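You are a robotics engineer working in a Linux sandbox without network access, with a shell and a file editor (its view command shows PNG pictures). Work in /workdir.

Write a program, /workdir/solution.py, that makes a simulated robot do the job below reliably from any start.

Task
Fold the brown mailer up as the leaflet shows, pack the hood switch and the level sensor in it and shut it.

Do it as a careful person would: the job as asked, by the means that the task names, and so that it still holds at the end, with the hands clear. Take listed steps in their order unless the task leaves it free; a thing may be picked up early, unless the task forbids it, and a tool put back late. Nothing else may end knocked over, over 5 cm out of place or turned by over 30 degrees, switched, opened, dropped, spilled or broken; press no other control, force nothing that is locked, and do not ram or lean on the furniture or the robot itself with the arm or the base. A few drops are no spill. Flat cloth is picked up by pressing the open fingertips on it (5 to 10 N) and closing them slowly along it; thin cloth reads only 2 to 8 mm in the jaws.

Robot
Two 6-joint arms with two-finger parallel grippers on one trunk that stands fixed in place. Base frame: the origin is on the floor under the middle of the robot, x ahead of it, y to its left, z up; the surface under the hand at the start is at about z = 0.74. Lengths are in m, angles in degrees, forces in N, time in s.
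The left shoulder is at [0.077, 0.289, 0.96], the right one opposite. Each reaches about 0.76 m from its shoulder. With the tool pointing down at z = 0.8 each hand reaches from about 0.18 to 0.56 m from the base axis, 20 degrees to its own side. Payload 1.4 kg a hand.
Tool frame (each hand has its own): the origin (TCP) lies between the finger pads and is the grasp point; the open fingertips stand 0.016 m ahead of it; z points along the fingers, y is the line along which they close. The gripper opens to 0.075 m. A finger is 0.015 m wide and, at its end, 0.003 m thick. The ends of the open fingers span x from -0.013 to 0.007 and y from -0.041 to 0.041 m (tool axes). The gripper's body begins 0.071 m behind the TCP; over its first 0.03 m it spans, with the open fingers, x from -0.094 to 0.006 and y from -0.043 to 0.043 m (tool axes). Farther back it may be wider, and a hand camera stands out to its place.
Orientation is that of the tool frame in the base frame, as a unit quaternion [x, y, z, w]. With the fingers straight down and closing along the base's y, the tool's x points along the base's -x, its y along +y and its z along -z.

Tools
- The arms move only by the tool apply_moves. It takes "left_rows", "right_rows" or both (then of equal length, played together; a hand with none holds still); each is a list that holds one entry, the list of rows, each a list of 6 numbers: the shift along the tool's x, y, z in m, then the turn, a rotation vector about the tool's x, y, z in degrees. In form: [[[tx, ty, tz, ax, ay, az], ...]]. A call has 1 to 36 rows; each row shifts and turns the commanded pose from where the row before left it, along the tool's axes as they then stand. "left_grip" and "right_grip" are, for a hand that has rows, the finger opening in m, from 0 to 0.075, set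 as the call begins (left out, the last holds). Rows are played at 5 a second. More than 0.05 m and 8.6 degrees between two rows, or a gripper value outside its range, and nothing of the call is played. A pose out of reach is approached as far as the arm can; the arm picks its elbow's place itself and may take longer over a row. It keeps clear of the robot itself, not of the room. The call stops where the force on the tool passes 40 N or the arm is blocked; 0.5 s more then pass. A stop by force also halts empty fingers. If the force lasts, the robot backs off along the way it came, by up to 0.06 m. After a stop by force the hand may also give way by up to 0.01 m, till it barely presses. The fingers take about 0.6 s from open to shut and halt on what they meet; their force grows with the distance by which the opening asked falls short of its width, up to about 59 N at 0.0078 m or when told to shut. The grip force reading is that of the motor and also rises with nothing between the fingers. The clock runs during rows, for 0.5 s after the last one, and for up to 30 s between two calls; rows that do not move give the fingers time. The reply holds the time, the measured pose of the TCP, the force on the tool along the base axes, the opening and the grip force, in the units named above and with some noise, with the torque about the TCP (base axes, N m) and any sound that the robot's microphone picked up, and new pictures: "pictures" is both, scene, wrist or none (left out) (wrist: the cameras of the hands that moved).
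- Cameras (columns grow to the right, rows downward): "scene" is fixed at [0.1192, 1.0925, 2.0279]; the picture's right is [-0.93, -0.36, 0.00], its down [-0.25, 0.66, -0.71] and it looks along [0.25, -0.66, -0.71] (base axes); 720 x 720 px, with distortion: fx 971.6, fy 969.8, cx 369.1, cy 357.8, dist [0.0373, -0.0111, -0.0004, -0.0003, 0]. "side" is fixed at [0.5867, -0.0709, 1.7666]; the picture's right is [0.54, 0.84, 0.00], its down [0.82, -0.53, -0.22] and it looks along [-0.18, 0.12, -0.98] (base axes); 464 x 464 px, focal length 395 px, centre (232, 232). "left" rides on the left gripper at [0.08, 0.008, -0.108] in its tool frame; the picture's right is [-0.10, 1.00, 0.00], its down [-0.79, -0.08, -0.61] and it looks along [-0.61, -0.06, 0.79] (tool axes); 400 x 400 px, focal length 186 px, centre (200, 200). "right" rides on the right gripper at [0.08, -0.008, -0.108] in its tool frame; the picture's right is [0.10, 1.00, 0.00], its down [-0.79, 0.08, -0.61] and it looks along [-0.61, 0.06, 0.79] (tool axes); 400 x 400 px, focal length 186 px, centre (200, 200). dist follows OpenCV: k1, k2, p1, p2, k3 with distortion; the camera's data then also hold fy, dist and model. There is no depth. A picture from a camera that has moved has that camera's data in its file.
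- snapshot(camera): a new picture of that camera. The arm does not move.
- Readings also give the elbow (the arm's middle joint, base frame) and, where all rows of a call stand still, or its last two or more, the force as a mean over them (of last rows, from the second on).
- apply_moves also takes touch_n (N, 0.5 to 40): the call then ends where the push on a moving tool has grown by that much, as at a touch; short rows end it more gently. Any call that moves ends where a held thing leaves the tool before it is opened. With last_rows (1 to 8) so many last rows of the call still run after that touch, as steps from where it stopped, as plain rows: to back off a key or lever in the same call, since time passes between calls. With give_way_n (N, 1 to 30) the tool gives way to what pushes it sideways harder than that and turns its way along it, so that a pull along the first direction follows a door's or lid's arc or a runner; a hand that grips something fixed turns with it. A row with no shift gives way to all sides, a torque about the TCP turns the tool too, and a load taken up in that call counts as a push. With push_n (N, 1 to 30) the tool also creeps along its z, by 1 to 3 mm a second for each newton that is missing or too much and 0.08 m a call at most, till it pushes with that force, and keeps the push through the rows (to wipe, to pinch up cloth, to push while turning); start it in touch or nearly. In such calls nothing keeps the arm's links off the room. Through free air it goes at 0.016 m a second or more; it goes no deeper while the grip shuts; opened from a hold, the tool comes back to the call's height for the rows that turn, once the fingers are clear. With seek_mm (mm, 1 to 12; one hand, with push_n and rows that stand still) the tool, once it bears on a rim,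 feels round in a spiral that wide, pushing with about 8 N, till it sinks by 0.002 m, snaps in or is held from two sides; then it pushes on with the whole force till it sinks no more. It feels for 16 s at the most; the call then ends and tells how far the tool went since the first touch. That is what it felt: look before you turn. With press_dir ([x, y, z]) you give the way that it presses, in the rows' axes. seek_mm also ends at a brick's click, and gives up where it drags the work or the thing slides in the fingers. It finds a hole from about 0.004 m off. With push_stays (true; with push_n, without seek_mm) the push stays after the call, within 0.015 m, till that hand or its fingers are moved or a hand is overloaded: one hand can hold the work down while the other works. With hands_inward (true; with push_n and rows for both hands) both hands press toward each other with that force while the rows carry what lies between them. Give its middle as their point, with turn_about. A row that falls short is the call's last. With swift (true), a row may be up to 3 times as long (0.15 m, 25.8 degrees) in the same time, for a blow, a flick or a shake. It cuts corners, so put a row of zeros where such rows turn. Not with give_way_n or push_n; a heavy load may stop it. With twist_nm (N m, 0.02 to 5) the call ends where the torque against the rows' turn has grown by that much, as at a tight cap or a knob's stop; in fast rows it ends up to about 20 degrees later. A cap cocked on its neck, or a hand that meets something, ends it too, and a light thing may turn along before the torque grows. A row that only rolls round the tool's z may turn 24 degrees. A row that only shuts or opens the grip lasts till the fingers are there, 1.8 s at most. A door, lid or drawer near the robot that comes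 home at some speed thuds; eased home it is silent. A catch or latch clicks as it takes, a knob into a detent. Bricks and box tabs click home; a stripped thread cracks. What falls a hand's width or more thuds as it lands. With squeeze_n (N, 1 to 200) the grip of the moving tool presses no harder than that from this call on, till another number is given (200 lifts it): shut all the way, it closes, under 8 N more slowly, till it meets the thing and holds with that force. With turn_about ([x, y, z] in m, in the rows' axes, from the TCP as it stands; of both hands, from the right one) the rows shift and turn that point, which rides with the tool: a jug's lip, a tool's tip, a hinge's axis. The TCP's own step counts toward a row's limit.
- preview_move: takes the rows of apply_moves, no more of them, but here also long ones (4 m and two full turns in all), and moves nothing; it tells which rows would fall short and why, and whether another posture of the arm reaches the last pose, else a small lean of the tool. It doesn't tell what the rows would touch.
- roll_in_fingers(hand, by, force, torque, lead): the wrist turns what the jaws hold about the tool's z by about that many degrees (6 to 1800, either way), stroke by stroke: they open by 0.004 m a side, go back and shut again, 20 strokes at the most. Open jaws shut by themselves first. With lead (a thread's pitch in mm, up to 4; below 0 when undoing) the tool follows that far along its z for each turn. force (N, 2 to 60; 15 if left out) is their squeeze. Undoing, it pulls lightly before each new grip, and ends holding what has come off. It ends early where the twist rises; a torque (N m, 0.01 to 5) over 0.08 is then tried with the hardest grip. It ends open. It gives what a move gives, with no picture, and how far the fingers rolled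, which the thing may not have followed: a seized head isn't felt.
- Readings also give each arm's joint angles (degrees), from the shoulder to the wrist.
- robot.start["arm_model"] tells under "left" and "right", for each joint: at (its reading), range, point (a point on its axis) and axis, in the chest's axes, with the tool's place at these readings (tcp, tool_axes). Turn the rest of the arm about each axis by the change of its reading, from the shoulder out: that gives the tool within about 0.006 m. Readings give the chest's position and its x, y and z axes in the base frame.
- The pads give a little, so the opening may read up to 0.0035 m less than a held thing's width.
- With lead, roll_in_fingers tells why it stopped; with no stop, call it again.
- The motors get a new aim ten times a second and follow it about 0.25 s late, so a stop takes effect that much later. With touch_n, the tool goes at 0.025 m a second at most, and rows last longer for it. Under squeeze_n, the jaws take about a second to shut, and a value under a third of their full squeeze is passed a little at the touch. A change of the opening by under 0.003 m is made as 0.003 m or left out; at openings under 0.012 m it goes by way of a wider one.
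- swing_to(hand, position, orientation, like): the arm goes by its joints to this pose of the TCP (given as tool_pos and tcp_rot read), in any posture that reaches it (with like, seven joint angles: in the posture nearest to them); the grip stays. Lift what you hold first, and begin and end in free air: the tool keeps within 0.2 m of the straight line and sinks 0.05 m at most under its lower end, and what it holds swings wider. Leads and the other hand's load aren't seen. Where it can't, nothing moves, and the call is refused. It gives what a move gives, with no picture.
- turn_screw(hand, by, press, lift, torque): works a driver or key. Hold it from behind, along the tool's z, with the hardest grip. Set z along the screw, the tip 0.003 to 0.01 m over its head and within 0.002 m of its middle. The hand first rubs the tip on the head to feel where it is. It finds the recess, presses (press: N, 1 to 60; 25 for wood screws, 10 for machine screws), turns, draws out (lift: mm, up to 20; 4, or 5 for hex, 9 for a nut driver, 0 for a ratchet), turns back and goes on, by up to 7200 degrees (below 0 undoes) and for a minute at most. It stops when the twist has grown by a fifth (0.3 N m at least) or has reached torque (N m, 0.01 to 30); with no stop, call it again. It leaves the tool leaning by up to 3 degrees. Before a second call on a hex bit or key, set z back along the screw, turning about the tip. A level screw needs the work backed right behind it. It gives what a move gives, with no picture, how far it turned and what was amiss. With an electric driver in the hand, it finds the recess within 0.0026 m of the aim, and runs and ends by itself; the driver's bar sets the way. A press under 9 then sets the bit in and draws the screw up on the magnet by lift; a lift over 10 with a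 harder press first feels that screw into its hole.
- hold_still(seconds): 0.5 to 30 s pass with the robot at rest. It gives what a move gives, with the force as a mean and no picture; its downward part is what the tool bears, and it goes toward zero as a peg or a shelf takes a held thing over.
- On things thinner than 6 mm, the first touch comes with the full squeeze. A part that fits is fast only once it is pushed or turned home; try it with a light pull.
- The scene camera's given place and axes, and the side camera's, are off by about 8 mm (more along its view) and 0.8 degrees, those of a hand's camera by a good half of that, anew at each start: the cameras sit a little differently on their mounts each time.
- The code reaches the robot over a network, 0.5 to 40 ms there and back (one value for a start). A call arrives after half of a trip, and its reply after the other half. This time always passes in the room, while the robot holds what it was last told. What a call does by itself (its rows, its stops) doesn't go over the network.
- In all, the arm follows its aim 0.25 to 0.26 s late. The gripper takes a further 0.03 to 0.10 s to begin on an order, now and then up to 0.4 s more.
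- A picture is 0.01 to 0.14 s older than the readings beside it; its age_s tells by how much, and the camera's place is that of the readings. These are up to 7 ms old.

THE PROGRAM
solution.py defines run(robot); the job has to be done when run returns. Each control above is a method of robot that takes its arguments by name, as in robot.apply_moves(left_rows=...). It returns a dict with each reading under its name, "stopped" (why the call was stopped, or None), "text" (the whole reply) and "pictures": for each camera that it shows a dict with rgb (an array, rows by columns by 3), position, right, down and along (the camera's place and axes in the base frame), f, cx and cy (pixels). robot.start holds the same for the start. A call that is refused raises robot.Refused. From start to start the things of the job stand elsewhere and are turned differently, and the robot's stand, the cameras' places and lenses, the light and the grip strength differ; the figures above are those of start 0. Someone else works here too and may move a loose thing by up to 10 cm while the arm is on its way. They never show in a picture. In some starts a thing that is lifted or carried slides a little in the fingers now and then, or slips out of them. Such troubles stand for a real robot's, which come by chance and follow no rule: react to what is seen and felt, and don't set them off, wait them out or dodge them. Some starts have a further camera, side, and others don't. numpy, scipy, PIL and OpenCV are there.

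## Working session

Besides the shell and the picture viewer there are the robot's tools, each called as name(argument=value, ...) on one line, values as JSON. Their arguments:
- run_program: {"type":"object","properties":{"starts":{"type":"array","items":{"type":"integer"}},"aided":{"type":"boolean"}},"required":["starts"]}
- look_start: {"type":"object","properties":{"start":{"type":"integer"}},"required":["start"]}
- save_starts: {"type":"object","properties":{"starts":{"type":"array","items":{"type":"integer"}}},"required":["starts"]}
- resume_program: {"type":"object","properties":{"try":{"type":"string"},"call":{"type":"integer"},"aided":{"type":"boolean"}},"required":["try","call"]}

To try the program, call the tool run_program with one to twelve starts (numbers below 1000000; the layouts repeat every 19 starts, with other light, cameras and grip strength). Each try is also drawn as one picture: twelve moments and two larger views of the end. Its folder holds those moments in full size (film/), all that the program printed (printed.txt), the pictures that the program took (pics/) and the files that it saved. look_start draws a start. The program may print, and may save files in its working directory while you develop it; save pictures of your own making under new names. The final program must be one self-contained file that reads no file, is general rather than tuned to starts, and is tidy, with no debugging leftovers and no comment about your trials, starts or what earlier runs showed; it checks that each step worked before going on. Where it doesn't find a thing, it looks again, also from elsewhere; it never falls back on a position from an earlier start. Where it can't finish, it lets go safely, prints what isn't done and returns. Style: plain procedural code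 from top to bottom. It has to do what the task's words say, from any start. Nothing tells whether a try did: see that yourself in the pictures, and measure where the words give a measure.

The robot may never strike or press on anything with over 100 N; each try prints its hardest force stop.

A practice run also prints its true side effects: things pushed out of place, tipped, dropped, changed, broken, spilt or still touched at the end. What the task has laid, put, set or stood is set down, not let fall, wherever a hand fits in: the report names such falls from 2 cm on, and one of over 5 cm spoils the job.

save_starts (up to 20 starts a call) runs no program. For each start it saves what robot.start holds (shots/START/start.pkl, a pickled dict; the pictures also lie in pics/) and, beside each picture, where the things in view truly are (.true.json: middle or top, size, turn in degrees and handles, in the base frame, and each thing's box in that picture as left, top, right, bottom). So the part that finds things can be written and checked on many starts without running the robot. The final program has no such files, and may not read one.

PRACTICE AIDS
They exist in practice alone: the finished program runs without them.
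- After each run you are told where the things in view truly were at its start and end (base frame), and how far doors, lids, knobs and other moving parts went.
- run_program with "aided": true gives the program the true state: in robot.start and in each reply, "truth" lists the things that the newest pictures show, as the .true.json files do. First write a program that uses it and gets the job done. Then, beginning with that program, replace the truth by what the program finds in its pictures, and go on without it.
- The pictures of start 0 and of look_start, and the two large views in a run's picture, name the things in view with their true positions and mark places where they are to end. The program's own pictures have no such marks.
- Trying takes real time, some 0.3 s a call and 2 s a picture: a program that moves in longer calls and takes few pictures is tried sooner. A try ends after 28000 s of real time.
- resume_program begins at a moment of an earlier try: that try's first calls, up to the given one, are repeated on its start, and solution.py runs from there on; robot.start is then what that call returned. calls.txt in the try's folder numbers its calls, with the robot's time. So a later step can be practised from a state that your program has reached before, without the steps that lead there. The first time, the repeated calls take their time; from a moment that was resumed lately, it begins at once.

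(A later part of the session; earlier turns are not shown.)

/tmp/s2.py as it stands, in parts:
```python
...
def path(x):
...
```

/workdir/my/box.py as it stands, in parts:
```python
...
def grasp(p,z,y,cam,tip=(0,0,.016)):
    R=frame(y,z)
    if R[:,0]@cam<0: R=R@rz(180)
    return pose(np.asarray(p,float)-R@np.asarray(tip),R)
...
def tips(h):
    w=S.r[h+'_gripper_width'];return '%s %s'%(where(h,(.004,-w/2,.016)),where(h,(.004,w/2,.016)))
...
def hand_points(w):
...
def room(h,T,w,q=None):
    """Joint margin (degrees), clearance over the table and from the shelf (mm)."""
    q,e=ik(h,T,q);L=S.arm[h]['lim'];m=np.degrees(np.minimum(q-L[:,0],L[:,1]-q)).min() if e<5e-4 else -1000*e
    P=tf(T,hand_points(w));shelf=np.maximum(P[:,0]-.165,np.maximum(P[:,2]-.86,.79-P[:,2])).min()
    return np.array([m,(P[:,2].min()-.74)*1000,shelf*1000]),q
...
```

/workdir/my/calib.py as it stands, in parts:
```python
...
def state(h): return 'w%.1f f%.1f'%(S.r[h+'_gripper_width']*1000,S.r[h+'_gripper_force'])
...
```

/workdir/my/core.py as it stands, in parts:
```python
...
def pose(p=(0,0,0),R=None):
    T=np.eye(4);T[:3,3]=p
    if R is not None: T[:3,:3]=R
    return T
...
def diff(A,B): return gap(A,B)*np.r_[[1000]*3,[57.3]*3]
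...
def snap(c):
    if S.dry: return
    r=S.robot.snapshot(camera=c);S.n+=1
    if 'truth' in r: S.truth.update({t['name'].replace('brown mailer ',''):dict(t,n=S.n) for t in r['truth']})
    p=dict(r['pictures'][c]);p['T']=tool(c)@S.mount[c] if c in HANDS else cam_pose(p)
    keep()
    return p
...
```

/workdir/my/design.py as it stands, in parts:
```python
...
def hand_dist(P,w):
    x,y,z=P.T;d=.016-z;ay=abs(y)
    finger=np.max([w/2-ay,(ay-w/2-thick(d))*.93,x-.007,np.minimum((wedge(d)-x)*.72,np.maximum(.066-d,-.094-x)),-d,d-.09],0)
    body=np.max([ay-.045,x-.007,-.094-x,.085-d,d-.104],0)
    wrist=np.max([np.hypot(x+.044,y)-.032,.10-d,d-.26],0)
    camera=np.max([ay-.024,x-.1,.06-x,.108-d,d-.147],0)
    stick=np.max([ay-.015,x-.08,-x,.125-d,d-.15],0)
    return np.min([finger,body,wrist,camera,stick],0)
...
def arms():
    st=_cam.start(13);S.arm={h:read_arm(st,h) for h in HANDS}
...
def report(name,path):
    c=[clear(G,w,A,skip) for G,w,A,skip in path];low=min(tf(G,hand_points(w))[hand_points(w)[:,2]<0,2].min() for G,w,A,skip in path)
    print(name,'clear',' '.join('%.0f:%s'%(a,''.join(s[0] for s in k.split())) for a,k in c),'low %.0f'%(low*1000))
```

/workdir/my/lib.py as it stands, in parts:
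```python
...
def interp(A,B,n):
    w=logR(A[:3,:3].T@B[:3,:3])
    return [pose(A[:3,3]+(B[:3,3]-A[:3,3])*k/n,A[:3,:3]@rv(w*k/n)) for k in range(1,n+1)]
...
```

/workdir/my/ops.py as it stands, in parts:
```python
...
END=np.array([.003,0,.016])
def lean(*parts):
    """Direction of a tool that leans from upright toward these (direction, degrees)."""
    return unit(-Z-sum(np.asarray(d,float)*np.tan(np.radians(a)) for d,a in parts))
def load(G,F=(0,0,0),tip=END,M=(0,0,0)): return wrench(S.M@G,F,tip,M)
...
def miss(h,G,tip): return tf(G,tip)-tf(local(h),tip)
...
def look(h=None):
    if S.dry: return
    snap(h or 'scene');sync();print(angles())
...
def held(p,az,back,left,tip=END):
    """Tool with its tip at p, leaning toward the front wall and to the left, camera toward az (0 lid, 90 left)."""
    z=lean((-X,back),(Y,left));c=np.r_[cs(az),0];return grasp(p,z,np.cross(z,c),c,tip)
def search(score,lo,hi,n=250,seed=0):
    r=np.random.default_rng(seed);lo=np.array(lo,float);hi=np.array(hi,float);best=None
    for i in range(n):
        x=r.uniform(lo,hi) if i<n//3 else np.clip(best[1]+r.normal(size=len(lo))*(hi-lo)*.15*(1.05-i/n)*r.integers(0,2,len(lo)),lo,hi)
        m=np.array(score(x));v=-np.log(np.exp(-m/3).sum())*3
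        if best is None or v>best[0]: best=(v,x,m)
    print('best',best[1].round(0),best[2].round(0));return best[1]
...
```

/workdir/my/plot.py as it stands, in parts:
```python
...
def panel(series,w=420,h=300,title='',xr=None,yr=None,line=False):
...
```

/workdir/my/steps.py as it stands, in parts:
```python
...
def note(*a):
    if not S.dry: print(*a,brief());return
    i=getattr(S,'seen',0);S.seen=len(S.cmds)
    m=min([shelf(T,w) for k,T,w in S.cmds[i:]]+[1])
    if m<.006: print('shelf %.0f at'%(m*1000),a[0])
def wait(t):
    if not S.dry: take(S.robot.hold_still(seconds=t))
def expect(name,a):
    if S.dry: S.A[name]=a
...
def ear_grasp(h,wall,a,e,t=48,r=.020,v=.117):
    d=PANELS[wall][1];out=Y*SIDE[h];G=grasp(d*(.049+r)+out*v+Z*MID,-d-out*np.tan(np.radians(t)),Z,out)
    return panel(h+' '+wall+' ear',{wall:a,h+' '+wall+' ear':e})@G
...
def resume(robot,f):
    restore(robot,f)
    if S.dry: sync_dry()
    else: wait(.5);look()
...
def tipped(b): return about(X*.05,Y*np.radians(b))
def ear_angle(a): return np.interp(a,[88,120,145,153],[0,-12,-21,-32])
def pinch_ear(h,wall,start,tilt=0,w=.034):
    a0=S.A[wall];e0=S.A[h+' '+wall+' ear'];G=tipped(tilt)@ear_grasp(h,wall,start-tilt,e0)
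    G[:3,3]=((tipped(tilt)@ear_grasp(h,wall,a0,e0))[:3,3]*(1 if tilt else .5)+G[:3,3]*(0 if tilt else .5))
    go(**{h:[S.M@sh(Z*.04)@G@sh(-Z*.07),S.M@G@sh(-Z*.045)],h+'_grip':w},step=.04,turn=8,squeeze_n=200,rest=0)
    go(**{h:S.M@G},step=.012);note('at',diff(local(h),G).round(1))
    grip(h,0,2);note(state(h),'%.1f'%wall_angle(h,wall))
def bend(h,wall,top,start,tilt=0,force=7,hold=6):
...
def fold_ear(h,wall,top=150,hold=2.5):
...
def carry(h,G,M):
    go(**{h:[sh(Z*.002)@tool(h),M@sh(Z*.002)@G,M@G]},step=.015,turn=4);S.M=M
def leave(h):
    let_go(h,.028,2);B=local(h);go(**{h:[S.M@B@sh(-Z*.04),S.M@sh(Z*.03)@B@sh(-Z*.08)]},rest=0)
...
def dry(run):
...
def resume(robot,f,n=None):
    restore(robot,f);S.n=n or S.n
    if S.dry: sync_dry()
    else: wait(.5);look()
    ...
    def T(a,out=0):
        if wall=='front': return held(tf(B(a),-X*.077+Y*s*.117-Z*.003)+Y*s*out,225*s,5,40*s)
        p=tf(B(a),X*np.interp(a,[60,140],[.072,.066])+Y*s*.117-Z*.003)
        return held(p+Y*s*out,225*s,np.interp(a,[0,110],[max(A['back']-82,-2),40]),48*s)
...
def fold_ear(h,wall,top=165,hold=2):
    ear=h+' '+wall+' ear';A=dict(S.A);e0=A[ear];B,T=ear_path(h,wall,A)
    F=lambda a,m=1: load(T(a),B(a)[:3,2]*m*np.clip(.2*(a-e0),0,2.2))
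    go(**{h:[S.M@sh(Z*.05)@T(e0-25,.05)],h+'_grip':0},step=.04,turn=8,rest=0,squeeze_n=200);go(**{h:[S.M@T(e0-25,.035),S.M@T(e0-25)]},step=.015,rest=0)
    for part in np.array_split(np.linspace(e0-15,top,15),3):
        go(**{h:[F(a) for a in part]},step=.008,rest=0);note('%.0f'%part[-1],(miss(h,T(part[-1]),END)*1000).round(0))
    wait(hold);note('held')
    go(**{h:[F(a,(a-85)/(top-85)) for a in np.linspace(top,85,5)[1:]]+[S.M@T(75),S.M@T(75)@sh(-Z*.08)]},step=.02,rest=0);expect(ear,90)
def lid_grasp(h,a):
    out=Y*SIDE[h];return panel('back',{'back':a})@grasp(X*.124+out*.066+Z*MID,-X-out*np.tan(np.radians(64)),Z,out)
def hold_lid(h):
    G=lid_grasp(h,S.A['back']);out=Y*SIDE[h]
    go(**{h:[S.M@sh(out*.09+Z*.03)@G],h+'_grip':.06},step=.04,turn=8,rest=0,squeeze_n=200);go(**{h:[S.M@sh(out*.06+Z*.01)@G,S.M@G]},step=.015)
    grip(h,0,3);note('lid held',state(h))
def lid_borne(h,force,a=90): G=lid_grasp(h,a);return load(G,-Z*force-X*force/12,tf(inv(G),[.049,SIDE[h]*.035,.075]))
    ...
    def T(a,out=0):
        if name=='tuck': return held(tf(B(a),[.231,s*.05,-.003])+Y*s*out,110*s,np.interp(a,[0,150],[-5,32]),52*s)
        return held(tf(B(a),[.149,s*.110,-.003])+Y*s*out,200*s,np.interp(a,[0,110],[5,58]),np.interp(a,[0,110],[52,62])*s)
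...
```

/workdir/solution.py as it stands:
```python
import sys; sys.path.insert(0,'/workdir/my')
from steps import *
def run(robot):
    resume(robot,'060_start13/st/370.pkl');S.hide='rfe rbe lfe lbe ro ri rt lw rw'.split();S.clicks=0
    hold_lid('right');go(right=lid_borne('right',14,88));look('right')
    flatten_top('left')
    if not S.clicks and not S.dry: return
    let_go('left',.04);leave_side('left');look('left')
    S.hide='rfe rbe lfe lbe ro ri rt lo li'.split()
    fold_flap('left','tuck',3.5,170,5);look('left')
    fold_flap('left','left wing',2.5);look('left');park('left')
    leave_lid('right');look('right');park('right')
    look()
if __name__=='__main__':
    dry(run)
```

View /workdir/runs/046_start13/film.png

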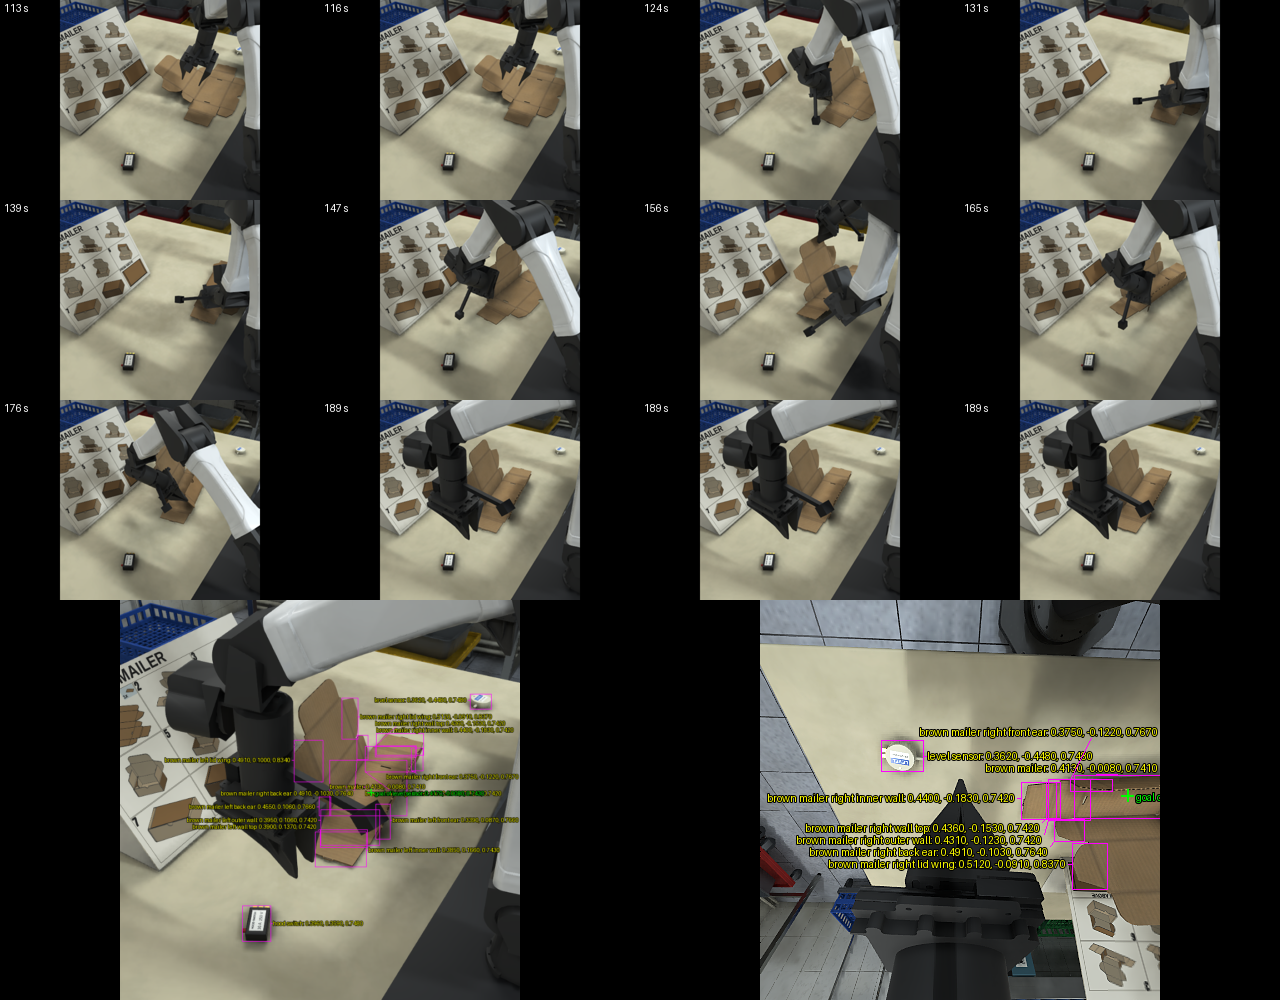

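```bash
cd /workdir/my; cat > t1.py <<'E'
from steps import *
arms()
for x,y,yaw in((.395,-.06,6),(.39,-.06,-10),(.39,0,0),(.39,-.1,15),(.36,-.06,0)):
  for dz in(0,.05,.1):
    M=pose([x,y,.74+dz],rz(yaw));q=None;out=[]
    for a in(150,135,120,90,60,45,30,15,0):
        m,q=room('left',M@ear_grasp('left','front',a,ear_angle(a)),.02,q);out.append('%d:%.0f/%.0f'%(a,m[0],m[2]))
    q2=None;o2=[]
    for b in(0,15,30):
        m,q2=room('right',M@tipped(b)@lid_grasp('right',85),0,q2);o2.append('%.0f'%m[0])
    print(x,y,yaw,dz,' '.join(out),np.degrees(q).round(),'R',o2)
E
python t1.py
```

```text
0.395 -0.06 6 0 150:38/122 135:37/116 120:41/113 90:36/114 60:16/36 45:-13/1 30:-184/-27 15:-339/-34 0:-422/9 [ 80. 105. 175. -88. 128. -88.] R ['24', '8', '-81']
0.395 -0.06 6 0.05 150:38/122 135:37/116 120:41/113 90:38/114 60:16/49 45:9/24 30:-92/-6 15:-270/-33 0:-392/-35 [ 92.  98. 175. -88. 145. -80.] R ['24', '-2', '-109']
0.395 -0.06 6 0.1 150:31/122 135:37/116 120:41/113 90:43/114 60:20/65 45:10/46 30:5/19 15:-174/-4 0:-436/-27 [ 61.  89. 175. -88. 110. -91.] R ['18', '-54', '-136']
0.39 -0.06 -10 0 150:13/183 135:27/182 120:39/181 90:42/153 60:25/83 45:12/44 30:-145/13 15:-369/-6 0:-643/15 [-148.  118.  168.  -88.  170. -118.] R ['26', '22', '20']
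0.39 -0.06 -10 0.05 150:6/183 135:20/182 120:36/181 90:42/153 60:26/83 45:14/56 30:-56/25 15:-289/-6 0:-542/-5 [-148.  118.  140.   25.  108. -118.] R ['26', '22', '20']
0.39 -0.06 -10 0.1 150:-9/183 135:12/182 120:27/181 90:42/153 60:29/87 45:16/62 30:6/41 15:-182/13 0:-481/-14 [ -44.   85.  172.  -19.   34. -118.] R ['26', '22', '12']
0.39 0 0 0 150:28/141 135:38/137 120:39/135 90:39/130 60:12/47 45:-48/6 30:-277/-25 15:-438/-34 0:-664/15 [173. 118. 175. -88.   7. 118.] R ['26', '22', '13']
0.39 0 0 0.05 150:21/141 135:32/137 120:39/135 90:42/130 60:13/57 45:2/31 30:-166/-0 15:-509/-33 0:-451/-35 [-148.  118.  138.  -48.  178.   -8.] R ['26', '22', '5']
0.39 0 0 0.1 150:13/141 135:23/137 120:37/135 90:42/130 60:17/76 45:4/54 30:-31/22 15:-354/-4 0:-579/-27 [   2.  118.  175.  -88.   80. -118.] R ['26', '22', '-24']
0.39 -0.1 15 0 150:39/83 135:41/75 120:47/71 90:34/79 60:23/13 45:12/-17 30:-32/-31 15:-132/-34 0:-265/4 [ 77.  86. 151. -88. 134. -90.] R ['1', '-82', '-183']
0.39 -0.1 15 0.05 150:39/83 135:41/75 120:48/71 90:35/79 60:23/38 45:19/12 30:5/-20 15:-93/-33 0:-242/-35 [ 77.  74. 158. -88. 134. -90.] R ['-20', '-184', '-209']
0.39 -0.1 15 0.1 150:39/83 135:41/75 120:48/71 90:40/79 60:26/48 45:20/32 30:18/11 15:-35/-16 0:-193/-27 [ 77.  61. 160. -88. 134. -90.] R ['-74', '-224', '-233']
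0.36 -0.06 0 0 150:38/111 135:37/107 120:40/105 90:34/100 60:12/25 45:-55/-8 30:-241/-31 15:-441/-34 0:-385/4 [ 100.  106.  168.  -88.  172. -107.] R ['24', '23', '6']
0.36 -0.06 0 0.05 150:35/111 135:37/107 120:40/105 90:36/100 60:12/37 45:4/9 30:-144/-15 15:-353/-33 0:-186/-35 [103.  37. 165. -26. 178. -11.] R ['24', '23', '-7']
0.36 -0.06 0 0.1 150:26/111 135:37/107 120:40/105 90:41/100 60:16/55 45:6/36 30:-8/15 15:-222/-20 0:-177/-27 [102.  30. 175. -61. 178. -38.] R ['24', '15', '-51']
```

```bash
cd /workdir/runs; for r in $(grep -l "sweep(" 0*/solution.py | cut -d/ -f1); do echo == $r; tail -n +3 $r/solution.py | cut -c1-170; cat $r/printed.txt | cut -c1-110 | head -40; done | tail -90
```

```text
== 027_start13
def run(robot):
    restore(robot,'026_start13/st/61.pkl');h='left';s=1;sync()
    drag(pose([.38,0.012,.74],rz(5)));park('right');look(h)
    bite(h,'front',Y*.04,.1042,Y,top=24,force=18,squeeze=12,M=.2);look(h)
    if S.dry: S.A['front']=7
    w=.03;tip=np.array([.004,-w/2,.016]);G=held([0,0,0],90,29,12,tip)
    if G[2,1]*tip[1]>0: tip[1]*=-1
    R=G[:3,:3];at_=lambda p: pose(np.array(p)-R@tip,R)
    go(left=S.M@at_([-.112,.025,.04]),left_grip=w,step=.04,turn=8,rest=0)
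    go(left=S.M@at_([-.112,.025,.002]),step=.015)
    press('right',held([.028,0,.0028],-96,-5,-20),0,18);print(tips('right'))
    go(left=S.M@at_([-.100,.025,.002]),step=.006);print(tips(h),angles())
    sweep(h,'front',[-.099,.025,.001],R,tip,(15,30,45,60,72),w)
    ease(h,'front',[-.099,.025,.001],R,tip,(60,45,30,20));print(angles());rise(h,.02,-X);snap('scene')
if __name__=='__main__': dry(run)
#68 M[378, 20, 742],-83.0,t0 B=24 lw=25
pressed [-112.4   40.8   -1.7] [-42.3  40.6   0.1]
w63.4 f12.9 [-109.8   40.8   -1.6] [-46.5  40.9  -0.1]
[-105.1   39.6   14.9] [-43.9  39.8   1.8] w62.6 f8.4 0 F=16 B=24 lw=25?
[-100.    39.5   27.7] [-44.8  39.7   2.2] w60.8 f8.4 0 F=31 B=24 lw=25?
#76 M[376, 21, 742],-83.0,t0 F=10 B=24 lw=25
#77 M[376, 21, 742],-83.0,t0 F=10 B=24 lw=25
[25.3 -2.6  1.7] [25.3 -2.6  1.7]
[-111.6   30.5    1.8] [-85.   29.7  15.5] #83 M[376, 21, 741],-83.0,t0 F=10 B=24 lw=25
[ 2. -1.  2.] [ 0.2 -0.   0.3] 0 F=14 B=24 lw=25
[ 1. -1. -1.] [ 0.7 -0.2 -0.5] 0 F=30 B=24 lw=25
[ 0. -2. -1.] [ 1.2 -0.5 -1.5] 0 F=44 B=24 lw=25
STOPPED 87 None ['left hand out of reach, approached as far as the arm can: row 1 (row 1: the arm would meet t
Traceback (most recent call last):
  File "solution.py", line 15, in run
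    sweep(h,'front',[-.099,.025,.001],R,tip,(15,30,45,60,72),w)
    ~~~~~^^^^^^^^^^^^^^^^^^^^^^^^^^^^^^^^^^^^^^^^^^^^^^^^^^^^^^
  File "/workdir/my/ops.py", line 78, in sweep
    follow(h,path,tip,limit,rounds=rounds)
    ~~~~~~^^^^^^^^^^^^^^^^^^^^^^^^^^^^^^^^
  File "/workdir/my/ops.py", line 56, in follow
    go(**{h:load(G,F+extra,tip)},step=.012,turn=5)
    ~~^^^^^^^^^^^^^^^^^^^^^^^^^^^^^^^^^^^^^^^^^^^^
  File "/workdir/my/core.py", line 134, in go
    return play({h:v+[v[-1]]*rest for h,v in P.items()},**kw)
  File "/workdir/my/core.py", line 109, in play
    if 'out of reach' in r['text']: raise Stuck('reach')
                                    ^^^^^^^^^^^^^^^^^^^^
core.Stuck: reach
```

```bash
cd /workdir/runs; grep -lE "(F|B)=16[0-9]" 0*/printed.txt; for r in $(grep -lE "(F|B)=16[0-9]" 0*/printed.txt | cut -d/ -f1|head -1); do echo == $r; tail -n +3 $r/solution.py | cut -c1-220; cat $r/printed.txt | cut -c1-130 | head -40; done | tail -60
```

```text
030_start13/printed.txt
== 030_start13
def run(robot):
    restore(robot,'029_start13/st/115.pkl');sync();print(angles(),S.M[:3,3])
    A=dict(S.A);A['front']=136
    G=grasp([-.075,.045,MID],X-Y*np.tan(np.radians(25)),Z,Y)
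    L=local('left');print('L vs plan',diff(L,panel('front',A)@G).round(1))
    pt=[-.094,-.055,0]
    def P(a): return held(tf(panel('front',{'front':a}),pt),-110,18,-25)
    def F(a,k=1): 
        m=.0105*(.45*a+5)/.045;t=np.radians(min(18,180-a));return k*m/np.cos(np.radians(180-a)-t)*np.array([np.sin(t),0,-np.cos(t)])
    print('hands',hands_clear(P(136),0,L,.003),F(136),F(175))
    n=panel('front',A)[:3,2]
    go(right=S.M@sh(-n*.05+Z*.03)@P(136),right_grip=0,step=.04,turn=8,rest=0)
    go(right=S.M@sh(-n*.002)@P(136),step=.012)
    go(right=[load(P(137),F(136,.2)),load(P(140),F(140,.5))],step=.003);print(angles(),(miss('right',P(140),END)*1000).round(1))
    L=local('left');go(left=load(L),right=load(P(143),F(143)),step=.003);print(angles(),(miss('right',P(143),END)*1000).round(1));snap('scene')
    let_go('left',.008);print(angles())
    L=local('left');Bp=panel('front',{'front':140});go(left=S.M@Bp@grasp([-.112,.085,MID],X-Y*np.tan(np.radians(42)),Z,Y),step=.012);print(angles(),(miss('right',P(143),END)*1000).round(1))
    rise('left',.08,[-.6,.6,.6])
    for a in(150,160,170,176):
        go(right=load(P(a),F(a)),step=.003);print(a,angles(),(miss('right',P(a),END)*1000).round(1))
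    go(right=load(P(176),F(176,1.3)),step=.003);print(angles());snap('scene')
    go(right=[load(P(a),F(176,(a-100)/76)) for a in(165,150,135,120,105)]+[load(sh([-.015,0,0])@P(95))],step=.006);print(angles())
    rise('right');look()
if __name__=='__main__': dry(run)
#115 M[383, 21, 741],-83.0,t0 F=136 B=25 lfe=-2 rfe=-2 lw=25 [0.3828 0.0171 0.7399]
L vs plan [-8.9  0.6 -7.5  1.   1.  -0.7]
hands 27.212786680824134 [  5.3108   0.     -16.3448] [  1.7032   0.     -19.4673]
#118 M[383, 22, 741],-82.0,t0 F=138 B=25 lfe=-3 rfe=-3 lw=25? [ 0.1 -0.7 -1.2]
#119 M[386, 23, 741],-82.0,t0 F=138 B=25 lfe=-4 rfe=-4 lw=25? [-0.7 -0.8 -0.7]
#121 M[386, 23, 741],-82.0,t0 F=142 B=25 lfe=-11 rfe=-11 lw=25?
#122 M[386, 23, 741],-82.0,t0 F=146 B=25 lfe=-19 rfe=-19 lw=25? [-4.3 -1.   3.2]
150 #124 M[386, 23, 741],-82.0,t0 F=148 B=25 lfe=-25 rfe=-25 lw=25? [-1.7 -0.9  0.7]
160 #125 M[399, 28, 741],-77.0,t0 F=149 B=25 lfe=-29 rfe=-29 lw=25? [-16.5  -3.6  -5.6]
170 #126 M[399, 28, 741],-77.0,t0 F=152 B=25 lfe=-39 rfe=-39 lw=25? [-10.6  -3.3  -8. ]
176 #127 M[399, 28, 741],-77.0,t0 F=159 B=25 lfe=-63 rfe=-63 lw=25? [-9.4 -2.6 -6.1]
#128 M[399, 28, 741],-77.0,t0 F=162 B=25 lfe=-76 rfe=-76 lw=25?
#130 M[384, 14, 753],-83.0,t13 F=95 B=24 lfe=-38 rfe=-38 lw=25?
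#132 M[384, 14, 753],-83.0,t13 F=95 B=24 lfe=-38 rfe=-38 lw=25?
```

```bash
cd /workdir; cat >> my/steps.py <<'E'
def press_front(h,top=158,hold=5):
    s=SIDE[h];a0=S.A['front'];B=lambda a: panel('front',{'front':a});T=lambda a: held(tf(B(a),[-.092,s*.045,0]),225*s,np.interp(a,[80,150],[35,25]),25*s)
    F=lambda a,m=1: load(T(a),m*(B(a)[:3,2]*(np.clip(.13*(a-a0),0,9)+np.clip(.3*(a-135),0,7))-Z*np.clip(.1*(a-a0),0,2)))
    if S.dry: report('press',[(T(a),0,dict(S.A,front=max(a,a0)),()) for a in(a0-20,a0,110,135,top)])
    go(**{h:[S.M@T(a0-25)@sh(-Z*.07)],h+'_grip':0},step=.04,turn=8,rest=0,squeeze_n=200);go(**{h:S.M@T(a0-25)},step=.015,rest=0)
    for part in np.array_split(np.linspace(a0-10,top,15),5):
        go(**{h:[F(a) for a in part]},step=.008,rest=0);note('%.0f'%part[-1],(miss(h,T(part[-1]),END)*1000).round(0))
    wait(hold);note('held')
    go(**{h:[F(a,(a-90)/(top-90)) for a in np.linspace(top,90,6)[1:]]+[S.M@T(65),S.M@T(65)@sh(-Z*.07)]},step=.012,rest=0);expect('front',90)
def lid_tipped(h,b,force=3): G=tipped(b)@lid_grasp(h,S.A['back']-2);return load(G,-Z*force,tf(inv(G),[.049,0,0]))
E
cat > solution.py <<'E'
import sys; sys.path.insert(0,'/workdir/my')
from steps import *
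def run(robot):
    resume(robot,'046_start13/st/86.pkl');h='left';o='right';S.hide='lt li rt ri rw'.split()
    hold_lid(o);B=S.A['back']
    carry(o,lid_grasp(o,B),pose([.385,-.06,S.M[2,3]],rz(-7)));go(right=lid_borne(o,8,B+2));look(o)
    go(right=[lid_tipped(o,b) for b in(0,10,20,30)],turn=5);M=S.M;look(h);print(diff(S.M,M));S.M=M
    pinch_ear(h,'front',48,30,.05)
    go(right=[lid_tipped(o,b) for b in(20,10)]+[lid_borne(o,14,B+2)],turn=6);note('down')
    S.A['front']=0
    G=bend(h,'front',148,48,30,hold=3)
    leave(h);look(h)
    press_front(h);look(h)
if __name__=='__main__':
    dry(run)
E
python solution.py
```

```text
[0. 0. 0. 0. 0. 0.]
press clear 4:f -3:f -3:f -2:f -1:f low 39
shelf -4 at 86
left margins [128.  55.   9.  22.  38.  34.] shelf -4
right margins [136.  55.  55.  19.  20.  16.] shelf 83
hands 79 (row 121/130) wrists 406
```

```bash
cd /workdir; sed -i 's/225\*s,np.interp(a,\[80,150\],\[35,25\]),25\*s)/100*s,np.interp(a,[80,150],[38,25]),22*s)/' my/steps.py; python solution.py
```

```text
[0. 0. 0. 0. 0. 0.]
press clear 8:f -1:f -0:f -1:f -1:f low 40
left margins [107.  55.   9.  22.  38.  39.] shelf 23
right margins [136.  55.  55.  19.  20.  16.] shelf 83
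hands 56 (row 97/119) wrists 340
```

resume_program(try="046_start13", call=86, aided=true)

```text
start 13: the program ran to its end; ended at 209 s after 36 calls; force stops 0; side effects: returns box lid is still touched; returns box right dust is still touched; picture: runs/062_start13/film.png
truly, at the start (base frame, m): brown mailer middle [0.34, -0.037, 0.741], turned -93.0 degrees; hood switch middle [0.396, 0.359, 0.748], turned -58.0 degrees; brown mailer inside top [0.344, -0.037, 0.743], turned -93.0 degrees; level sensor middle [0.442, -0.24, 0.748], turned -94.0 degrees; brown mailer right wall top middle [0.332, -0.184, 0.741], turned to -0.0 degrees (shut 90.0, open 0.0); brown mailer right outer wall middle [0.334, -0.153, 0.741], turned to -0.0 degrees (shut 90.0, open 0.0); brown mailer right inner wall middle [0.331, -0.214, 0.741], turned to -0.0 degrees (shut 90.0, open 0.0); brown mailer right back ear middle [0.409, -0.147, 0.741], turned to 0.0 degrees (shut 90.0, open 0.0); brown mailer right front ear middle [0.259, -0.139, 0.741], turned to -0.0 degrees (shut 90.0, open 0.0); brown mailer right lid wing middle [0.486, -0.142, 0.741], turned to 0.0 degrees (shut 90.0, open 0.0); brown mailer back wall middle [0.417, -0.041, 0.741], turned to -0.0 degrees (shut 90.0, open 0.0); brown mailer left front ear middle [0.271, 0.073, 0.741], turned to -0.0 degrees (shut 90.0, open 0.0); brown mailer front wall middle [0.264, -0.033, 0.741], turned to 0.0 degrees (shut 90.0, open 0.0); brown mailer left outer wall middle [0.346, 0.079, 0.741], turned to -0.0 degrees (shut 90.0, open 0.0); brown mailer left wall top middle [0.348, 0.11, 0.741], turned to -0.0 degrees (shut 90.0, open 0.0); brown mailer left inner wall middle [0.349, 0.139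, 0.741], turned to -0.0 degrees (shut 90.0, open 0.0)
truly, at the end (base frame, m): brown mailer middle [0.38, -0.059, 0.742], turned -97.0 degrees; hood switch middle [0.396, 0.359, 0.748], turned -58.0 degrees; brown mailer inside top [0.384, -0.06, 0.743], turned -97.0 degrees; level sensor middle [0.362, -0.448, 0.748], turned -95.0 degrees; brown mailer right lid wing middle [0.414, -0.161, 0.844], turned to 0.9 degrees (shut 90.0, open 0.0); brown mailer right back ear middle [0.418, -0.171, 0.768], turned to -10.6 degrees (shut 90.0, open 0.0); brown mailer lid middle [0.427, -0.065, 0.844], turned to -2.9 degrees (shut 90.0, open 0.0); brown mailer back wall middle [0.428, -0.065, 0.769], turned to 92.5 degrees (shut 90.0, open 0.0); brown mailer right outer wall middle [0.366, -0.174, 0.742], turned to 1.0 degrees (shut 90.0, open 0.0); brown mailer left front ear middle [0.334, 0.049, 0.768], turned to -36.5 degrees (shut 90.0, open 0.0); brown mailer right wall top middle [0.362, -0.205, 0.743], turned to 0.8 degrees (shut 90.0, open 0.0); brown mailer right front ear middle [0.308, -0.153, 0.768], turned to -36.5 degrees (shut 90.0, open 0.0); brown mailer tuck flap middle [0.427, -0.065, 0.915], turned to -0.0 degrees (shut 90.0, open 0.0); brown mailer front wall middle [0.334, -0.053, 0.769], turned to 93.9 degrees (shut 90.0, open 0.0); brown mailer right inner wall middle [0.358, -0.235, 0.743], turned to -0.0 degrees (shut 90.0, open 0.0); brown mailer left outer wall middle [0.395, 0.056, 0.742], turned to 0.9 degrees (shut 90.0, open 0.0)
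truly, parts that move: brown mailer right wall top turns from 90 (shut) to 0 (open) degrees: -0 at the start, -0 to 0.8 on the way, 0.8 at the end; brown mailer right outer wall turns from 90 (shut) to 0 (open) degrees: -0 at the start, -0 to 3.5 on the way, 1 at the end; brown mailer right inner wall turns from 90 (shut) to 0 (open) degrees: -0 at the start, -0.1 to -0 on the way, -0 at the end; brown mailer right back ear turns from 90 (shut) to 0 (open) degrees: 0 at the start, -14.8 to 0 on the way, -10.6 at the end; brown mailer right front ear turns from 90 (shut) to 0 (open) degrees: -0 at the start, -74.7 to 2.1 on the way, -36.5 at the end; brown mailer right lid wing turns from 90 (shut) to 0 (open) degrees: 0 at the start, 0 to 1.2 on the way, 0.9 at the end; brown mailer back wall turns from 90 (shut) to 0 (open) degrees: -0 at the start, -0 to 148 on the way, 92.5 at the end; brown mailer left front ear turns from 90 (shut) to 0 (open) degrees: -0 at the start, -74.7 to 1.3 on the way, -36.5 at the end
#88 M[387, -55, 741],-94.0,t0 F=1? B=87 lfe=1 rfe=2? lbe=-2 rbe=-15? rt=1 lid=0 lw=-28
lid held w2.2 f53.8 0 F=1? B=87 lfe=1? rfe=1? lbe=-2 rbe=-15 ro=1 lw=-28
#94 M[379, -56, 742],-97.0,t0 F=1? B=87 lfe=1? rfe=1? lbe=-2 rbe=-15 ro=1 rt=1 lid=2 lw=-28
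#96 M[385, -58, 762],-96.0,t24 F=1? B=76 lfe=1? rfe=1? lbe=-2 rbe=-8 ro=1 rt=1 lid=5 lw=-28
[20.4291 -4.1424  0.      0.      0.      1.7183]
at [ 0.4 -1.4 -1.1  0.  -0.1  0.1] 24 F=1 B=76 lfe=1 rfe=1? lbe=-2? rbe=-8 ro=1 lid=4 lw=-28?
w2.2 f54.2 46.1 30 F=16 B=81 lfe=1 rfe=1? lbe=-2? rbe=-8 lo=2 ro=1 lid=4 lw=-28?
down 31 F=16? B=125 lfe=1 rfe=1 lbe=-2? rbe=-11 lo=2 ro=4 lid=-5 lw=-28?
72 72.8 w2.2 f53.6 [-1. -3. -1. -0.  1.  0.] 0 F=16? B=94 lfe=1 lbe=-2 rbe=-11 lo=1 ro=1 lid=-4 lw=-28?
100 101.2 w2.2 f53.6 [-0. -2. -1. -1.  1.  0.] 0 F=16? B=94 lfe=-4 lbe=-2 rbe=-11 lo=1 ro=1 lid=-4 lw=-28?
124 125.1 w2.2 f54.5 [-0. -1. -1. -1.  1.  1.] 0 F=16? B=94 lfe=-13 lbe=-2 rbe=-11 lo=1 ro=1 lid=-4 lw=-28?
148 146.2 w2.9 f53.5 [-1. -0.  1. -1. -1. -2.] 2 F=16? B=96 lfe=-20 rfe=-6 lbe=-2 rbe=-11 lo=1 ro=1 lid=-4 lw=-28?
err 1.4 1 F=16? B=95 lfe=-21 rfe=-11 lbe=-2 rbe=-11 lo=1 ro=1 lid=-4 lw=-28?
err 0.4 1 F=16? B=95 lfe=-23 rfe=-18 lbe=-2 rbe=-11 lo=1 ro=1 lid=-4 lw=-28?
held 147.5 F[ 2.7 -1.   8.3] M[-0.67 -0.66 -0.18] 0 F=16? B=94 lfe=-24 rfe=-23 lbe=-2 rbe=-11 lo=1 ro=1 lid=-4 lw=-28?
back 83.6 [ 2. -2.  0.  1. -0. -0.] 0 F=16? B=93 lfe=-7 rfe=-8 lbe=-2 rbe=-11 lo=1 ro=1 lid=-4 lw=-28?
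#112 M[380, -59, 742],-97.0,t0 F=83 B=93 lfe=-7 rfe=-8 lbe=-2? rbe=-11 lo=1? ro=1 rt=1 lid=-3 lw=-28? rw=1
85 [ 0. -1.  1.] 0 F=85 B=93 lfe=-7 rfe=-8 lbe=-2? rbe=-11 lo=1 ro=1 lid=-3 lw=-28?
104 [-0. -5.  4.] 0 F=106 B=93 lfe=-7 rfe=-8 lbe=-2 rbe=-11 lo=1 ro=1 lid=-3 lw=-28?
122 [-1. -7.  6.] 0 F=127 B=93 lfe=-7 rfe=-8 lbe=-2 rbe=-11 lo=1 ro=1 lid=-3 lw=-28?
140 [ 2. -7.  5.] 0 F=142 B=93 lfe=-11 rfe=-11 lbe=-2 rbe=-11 lo=1 ro=1 lid=-3 lw=-28
158 [ 8. -7. -2.] 0 F=148 B=93 lfe=-22 rfe=-22 lbe=-2 rbe=-11 lo=1 ro=1 lid=-3 lw=-28
held 0 F=162 B=93 lfe=-75 rfe=-75 lbe=-2 rbe=-11 lo=1 ro=1 lid=-3 lw=-28?
#122 M[380, -59, 742],-97.0,t0 F=94 B=92 lfe=-36 rfe=-36 lbe=-2? rbe=-11 lo=1 ro=1 rt=1 lid=-3 lw=-28? rw=1
```

```bash
cd /workdir; cat >> my/steps.py <<'E'
def nip_ear(h,hold=2):
    s=SIDE[h];ear=h+' front ear';e0=S.A[ear];R=grasp([0,0,0],lean((Y*s,20)),X,-Y*s)[:3,:3]
    def T(a,w):
        c,n=cs(a);p=np.array([-.049+.032*n-.0015*c,s*(.085+.032*c+.0015*n),.032])
        tip=np.array([.006-.004*max(c,0),np.sign(R[0,1])*(w/2+.003*max(c,0)),.014]);return pose(p-R@tip,R),tip
    def F(a,w,f): G,tip=T(a,w);return load(G,f*np.array([cs(a)[0],-s*cs(a)[1],0]),tip)
    if S.dry: report('nip',[(T(a,w)[0],w,dict(S.A,**{ear:max(a,e0),'front':90}),()) for a,w in((e0-25,.04),(e0,.04),(30,.04),(60,.04),(100,.04),(135,.03),(152,.019),(172,.008))])
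    G=T(e0-25,.04)[0]
    go(**{h:S.M@sh(Z*.05)@G,h+'_grip':.04},step=.04,turn=8,rest=0,squeeze_n=200);go(**{h:S.M@G},step=.015,rest=0)
    go(**{h:[F(a,.04,np.clip(.1*(a-e0),0,1.5)) for a in np.linspace(e0-15,110,12)]},step=.008,rest=0);note(110,tips(h))
    for a,w,f in((135,.03,1),(152,.019,.5),(170,.009,0)):
        go(**{h:F(a,w,f),h+'_grip':w},step=.02);note(a,tips(h),state(h))
    wait(hold);snap(h);note('held')
    go(**{h:S.M@T(135,.03)[0],h+'_grip':.03},step=.02,rest=0)
    go(**{h:[S.M@T(a,.042)[0] for a in(105,75)]+[S.M@sh(Z*.05+Y*s*.01)@T(75,.042)[0]],h+'_grip':.042},step=.02,rest=0);expect(ear,92)
E
cat > solution.py <<'E'
import sys; sys.path.insert(0,'/workdir/my')
from steps import *
def run(robot):
    resume(robot,'062_start13/st/122.pkl');h='left';o='right';S.hide='rt ri rw lw'.split()
    carry(o,lid_grasp(o,91),pose([.40,-.01,S.M[2,3]],rz(-2)));go(right=lid_borne(o,12,89));look(h)
    nip_ear(h);look(h)
    fold_ear(h,'back');look(h)
if __name__=='__main__':
    dry(run)
E
python solution.py
```

```text
nip clear -3:lfe -3:lfe -1:lfe -0:lfe 0:lfe 1:lfe 1:f 1:lfe low 46
STUCK IK left 0.0303 [  46.    0.  161.  -21.   76. -118.]Traceback (most recent call last):
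  File "/workdir/solution.py", line 9, in <module>
    dry(run)
    ~~~^^^^^
  File "/workdir/my/steps.py", line 118, in dry
    if len(Q): L=S.arm[h]['lim'];print(h,'margins',np.degrees(np.minimum(Q-L[:,0],L[:,1]-Q).min(0)).round(),'shelf',round(min(shelf(T,w) for k,T,w in S.cmds if k==h)*1000))
                                                                                                                          ~~~^^^^^^^^^^^^^^^^^^^^^^^^^^^^^^^^^^^^^^^^
ValueError: min() iterable argument is empty
```

```bash
cd /workdir; sed -i 's/lean((Y\*s,20)),X,-Y\*s)/lean((Y*s,45)),X,Y*s)/; s/tip=np.array(\[.006-.004\*max(c,0),/tip=np.array([-.004+.004*max(c,0),/' my/steps.py; sed -i "s/for k,T,w in S.cmds if k==h)\*1000))/for k,T,w in S.cmds+[(h,PARK[h],0)] if k==h)*1000))/" my/steps.py; python solution.py
```

```text
nip clear -3:lfe -3:lfe -1:lfe -2:lfe 0:lfe 0:lfe -0:lfe -0:lfe low 36
left margins [113.  64.  30.  44.  40.  47.] shelf 31
right margins [152.  82.  52.  79.  27.  52.] shelf 129
hands 81 (row 2/91) wrists 423
```

resume_program(try="062_start13", call=122, aided=true)

```text
start 13: the program ran to its end; ended at 246 s after 24 calls; force stops 0; side effects: returns box lid is still touched; returns box right dust is still touched; picture: runs/063_start13/film.png
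truly, at the start (base frame, m): brown mailer middle [0.34, -0.037, 0.741], turned -93.0 degrees; hood switch middle [0.396, 0.359, 0.748], turned -58.0 degrees; brown mailer inside top [0.344, -0.037, 0.743], turned -93.0 degrees; level sensor middle [0.442, -0.24, 0.748], turned -94.0 degrees; brown mailer right wall top middle [0.332, -0.184, 0.741], turned to -0.0 degrees (shut 90.0, open 0.0); brown mailer right outer wall middle [0.334, -0.153, 0.741], turned to -0.0 degrees (shut 90.0, open 0.0); brown mailer right inner wall middle [0.331, -0.214, 0.741], turned to -0.0 degrees (shut 90.0, open 0.0); brown mailer right back ear middle [0.409, -0.147, 0.741], turned to 0.0 degrees (shut 90.0, open 0.0); brown mailer right front ear middle [0.259, -0.139, 0.741], turned to -0.0 degrees (shut 90.0, open 0.0); brown mailer right lid wing middle [0.486, -0.142, 0.741], turned to 0.0 degrees (shut 90.0, open 0.0); brown mailer back wall middle [0.417, -0.041, 0.741], turned to -0.0 degrees (shut 90.0, open 0.0); brown mailer left front ear middle [0.271, 0.073, 0.741], turned to -0.0 degrees (shut 90.0, open 0.0); brown mailer front wall middle [0.264, -0.033, 0.741], turned to 0.0 degrees (shut 90.0, open 0.0); brown mailer left outer wall middle [0.346, 0.079, 0.741], turned to -0.0 degrees (shut 90.0, open 0.0); brown mailer left wall top middle [0.348, 0.11, 0.741], turned to -0.0 degrees (shut 90.0, open 0.0); brown mailer left inner wall middle [0.349, 0.139, 0.741], turned to -0.0 degrees (shut 90.0, open 0.0)
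truly, at the end (base frame, m): brown mailer middle [0.408, -0.014, 0.742], turned -93.0 degrees; hood switch middle [0.396, 0.359, 0.748], turned -58.0 degrees; brown mailer inside top [0.412, -0.014, 0.743], turned -93.0 degrees; brown mailer right lid wing middle [0.452, -0.114, 0.844], turned to -1.4 degrees (shut 90.0, open 0.0); brown mailer right back ear middle [0.455, -0.123, 0.768], turned to -10.6 degrees (shut 90.0, open 0.0); brown mailer lid middle [0.457, -0.017, 0.844], turned to -0.9 degrees (shut 90.0, open 0.0); brown mailer left inner wall middle [0.418, 0.163, 0.743], turned to 1.2 degrees (shut 90.0, open 0.0); brown mailer left wall top middle [0.416, 0.133, 0.742], turned to 1.3 degrees (shut 90.0, open 0.0); brown mailer left front ear middle [0.368, 0.094, 0.767], turned to 4.6 degrees (shut 90.0, open 0.0); brown mailer back wall middle [0.457, -0.017, 0.769], turned to 90.2 degrees (shut 90.0, open 0.0); brown mailer left outer wall middle [0.415, 0.102, 0.742], turned to -0.0 degrees (shut 90.0, open 0.0); brown mailer left lid wing middle [0.472, 0.077, 0.844], turned to -27.9 degrees (shut 90.0, open 0.0); brown mailer right outer wall middle [0.401, -0.13, 0.742], turned to 0.8 degrees (shut 90.0, open 0.0); brown mailer left back ear middle [0.44, 0.067, 0.767], turned to 95.8 degrees (shut 90.0, open 0.0); brown mailer right wall top middle [0.399, -0.161, 0.742], turned to 0.8 degrees (shut 90.0, open 0.0); brown mailer tuck flap middle [0.458, -0.017, 0.915], turned to -0.0 degrees (shut 90.0, open 0.0)
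truly, parts that move: brown mailer right wall top turns from 90 (shut) to 0 (open) degrees: -0 at the start, -0 to 0.8 on the way, 0.8 at the end; brown mailer right outer wall turns from 90 (shut) to 0 (open) degrees: -0 at the start, -0 to 3.5 on the way, 0.8 at the end; brown mailer right inner wall turns from 90 (shut) to 0 (open) degrees: -0 at the start, -0 to -0 on the way, -0 at the end; brown mailer right back ear turns from 90 (shut) to 0 (open) degrees: 0 at the start, -14.8 to 0 on the way, -10.6 at the end; brown mailer right front ear turns from 90 (shut) to 0 (open) degrees: -0 at the start, -74.7 to 1.3 on the way, -36.5 at the end; brown mailer right lid wing turns from 90 (shut) to 0 (open) degrees: 0 at the start, -2.5 to 1.2 on the way, -1.4 at the end; brown mailer back wall turns from 90 (shut) to 0 (open) degrees: -0 at the start, -0 to 125.3 on the way, 90.2 at the end; brown mailer left front ear turns from 90 (shut) to 0 (open) degrees: -0 at the start, -74.7 to 29.3 on the way, 4.6 at the end
#124 M[380, -59, 742],-97.0,t0 F=94 B=92 lfe=-36 rfe=-36 lbe=-2? rbe=-11 lo=1 ro=1 rt=1 lid=-3 lw=-28? rw=1
#127 M[400, -6, 743],-92.0,t1 F=94 B=89 lfe=-36 rfe=-36 lbe=-2? rbe=-11 lo=1? ro=1 rt=1 lw=-28 rw=1
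110 [-73.7  98.5  20.7] [-34.3 100.3  17.3] 0 F=99 B=89 lfe=29 rfe=-36? lbe=-2 rbe=-11 lo=-2 lt=2 li=1 ro=1
135 [-70.5  68.4  20.6] [-41.   68.4  18.7] w29.5 f0.1 0 F=104 B=89 lfe=13 rfe=-36? lbe=-2 rbe=-11 lo=-1 lt=1 li=1 ro=1
152 [-59.1  63.5  22.2] [-40.7  63.5  21.5] w18.4 f0.0 0 F=104 B=90 lfe=13 rfe=-36? lbe=-2 rbe=-11 lo=-1 lt=1 li=1 ro=1
170 [-53.3  58.   24. ] [-44.3  58.   23.9] w9.0 f0.1 0 F=101 B=90 lfe=8 rfe=-36 lbe=-2 rbe=-11 lo=-1 lt=1 li=1? ro=1
held 0 F=101 B=90 lfe=8 rfe=-36 lbe=-2 rbe=-11 lo=-1 lt=1 li=1? ro=1
#138 M[408, -14, 742],-93.0,t0 F=109? B=90 lfe=5 rfe=-36? lbe=-2 rbe=-11 lt=1 li=1 ro=1 rt=1 lid=-1 lw=-28 rw=-2
35 [7. 2. 2.] 0 F=109? B=90 lfe=5 rfe=-36? lbe=44 rbe=-11 lt=1 li=1 ro=1 lid=-1
100 [7. 5. 2.] 0 F=94 B=90 lfe=5 rfe=-36? lbe=104 rbe=-11 lt=1 li=1 ro=1 lid=-1
165 [ 0. -0.  1.] 0 F=94 B=90 lfe=5 rfe=-36? lbe=170 rbe=-11 lt=1 li=1? ro=1 lid=-1
held 0 F=94 B=90 lfe=5 rfe=-36? lbe=170 rbe=-11 lt=1 li=1? ro=1 lid=-1
#146 M[408, -14, 742],-93.0,t0 F=94? B=90 lfe=5 rfe=-36? lbe=96 rbe=-11 lt=1 li=1 ro=1 rt=1 lid=-1 lw=-28 rw=-1
```

```bash
cd /workdir/my; cat > t1.py <<'E'
from steps import *
arms()
def clear2(G,w,A,rad=.014):
    out={}
    for k,C in CLOUD.items():
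        P=tf(inv(G)@panel(k,A),C);d=np.linalg.norm(P-END,axis=1);ok=d>rad
        out[k]=((hand_dist(P,w)*1000-1.4)/np.clip(d/.06,.25,1))[ok].min()
    k=min(out,key=out.get);return out[k],k
M=pose([.40,-.01,.74],rz(-2))
for wall in('front','back'):
 for az in(90,225):
  for a in(-45,-10,30,60,90,130,165):
    A={'front':88,'back':88,'left '+wall+' ear':a,'left wing':-15}
    if wall=='back': A['left front ear']=95
    p=tf(panel('left '+wall+' ear',A),PANELS[wall][1]*.063+Y*.122-Z*.004)
    def sc(x):
        G=held(p,az+x[0],x[1],x[2]);m,q=room('left',M@G,0);P=hand_points(0);P=P[P[:,2]<-.02]
        return [m[0]-5,tf(G,P)[:,2].min()*1000-5,m[2]-10,clear2(G,0,A)[0]]
    print(wall,az,a,end=' ');search(sc,[-35,-40,0],[35,50,62],120)
E
python t1.py
```

```text
front 90 -45 best [29. 44.  7.] [23. 32. 17. 14.]
front 90 -10 best [14. 40. 15.] [19. 35. 25. 19.]
front 90 30 best [-27.  21.  37.] [21. 37. 71. 19.]
front 90 60 best [-29.  36.  56.] [14. 20. 58. 15.]
front 90 90 best [-28.  21.  56.] [13. 15. 94.  9.]
front 90 130 best [35. 22. 48.] [ 39.   8. 104.   7.]
front 90 165 best [  5. -11.  24.] [ 44.  49. 164.   7.]
front 225 -45 best [-12. -29.  25.] [ 25.   7. 120.   3.]
front 225 -10 best [28. 36. 35.] [12. 15. 33. 11.]
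front 225 30 best [14. 26. 33.] [27. 29. 64. 22.]
front 225 60 best [-18.  21.  39.] [40. 36. 76. 24.]
front 225 90 best [-20.  22.  47.] [43. 29. 85. 22.]
front 225 130 best [-6. 20. 45.] [43. 21. 83. 15.]
front 225 165 best [-33.  16.  53.] [38. 25. 73.  3.]
back 90 -45 best [-35.  50.  59.] [ 13.   8. 125.   4.]
back 90 -10 best [-15.  50.  59.] [ 16.   9. 111.   5.]
back 90 30 best [ 35. -21.  56.] [ 24.  19. 201.  19.]
back 90 60 best [-35.  45.  61.] [11. 10. 85.  7.]
back 90 90 best [-34.  35.  59.] [11. 16. 96. 12.]
back 90 130 best [-11.  11.  45.] [ 36.  21. 154.   8.]
back 90 165 best [-28.  22.  34.] [ 26.  38. 130.   6.]
back 225 -45 best [-14.  48.  58.] [ 39.   9. 152.   7.]
back 225 -10 best [-13.  50.  61.] [ 34.   6. 135.   4.]
back 225 30 best [-35. -10.  47.] [ 36.  20. 183.  15.]
back 225 60 best [-35.   2.  51.] [ 33.  25. 151.  19.]
back 225 90 best [-35.  37.  44.] [35. 28. 87. 21.]
back 225 130 best [-28.  37.  57.] [ 40.  16. 102.  12.]
back 225 165 best [28. 29.  9.] [ 12.  44. 136.   8.]
```

```bash
cd /workdir; cat >> my/steps.py <<'E'
_ear_path=ear_path
def ear_path(h,wall,A):
    if wall=='back': return _ear_path(h,wall,A)
    ear=h+' front ear';s=SIDE[h];B=lambda a: panel(ear,dict(A,**{ear:a,'front':min(A['front'],89)}))
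    def T(a,out=0):
        az,back,left=[np.interp(a,[0,60,110,165],v) for v in((245,215,210,210),(35,22,15,-3),(28,39,45,45))]
        return held(tf(B(a),[-.063,s*.121,-.003])+(Y*s+Z)*out*.7,az*s,back,left*s)
    return B,T
E
cat > solution.py <<'E'
import sys; sys.path.insert(0,'/workdir/my')
from steps import *
def run(robot):
    resume(robot,'063_start13/st/146.pkl');h='left';o='right';S.hide='rt ri rw lw'.split()
    fold_ear(h,'front');look(h)
if __name__=='__main__':
    dry(run)
E
python solution.py
```

```text
left margins [151.  70.  19.  45.  44.  35.] shelf 42
hands 999 (row 0/1) wrists 999
```

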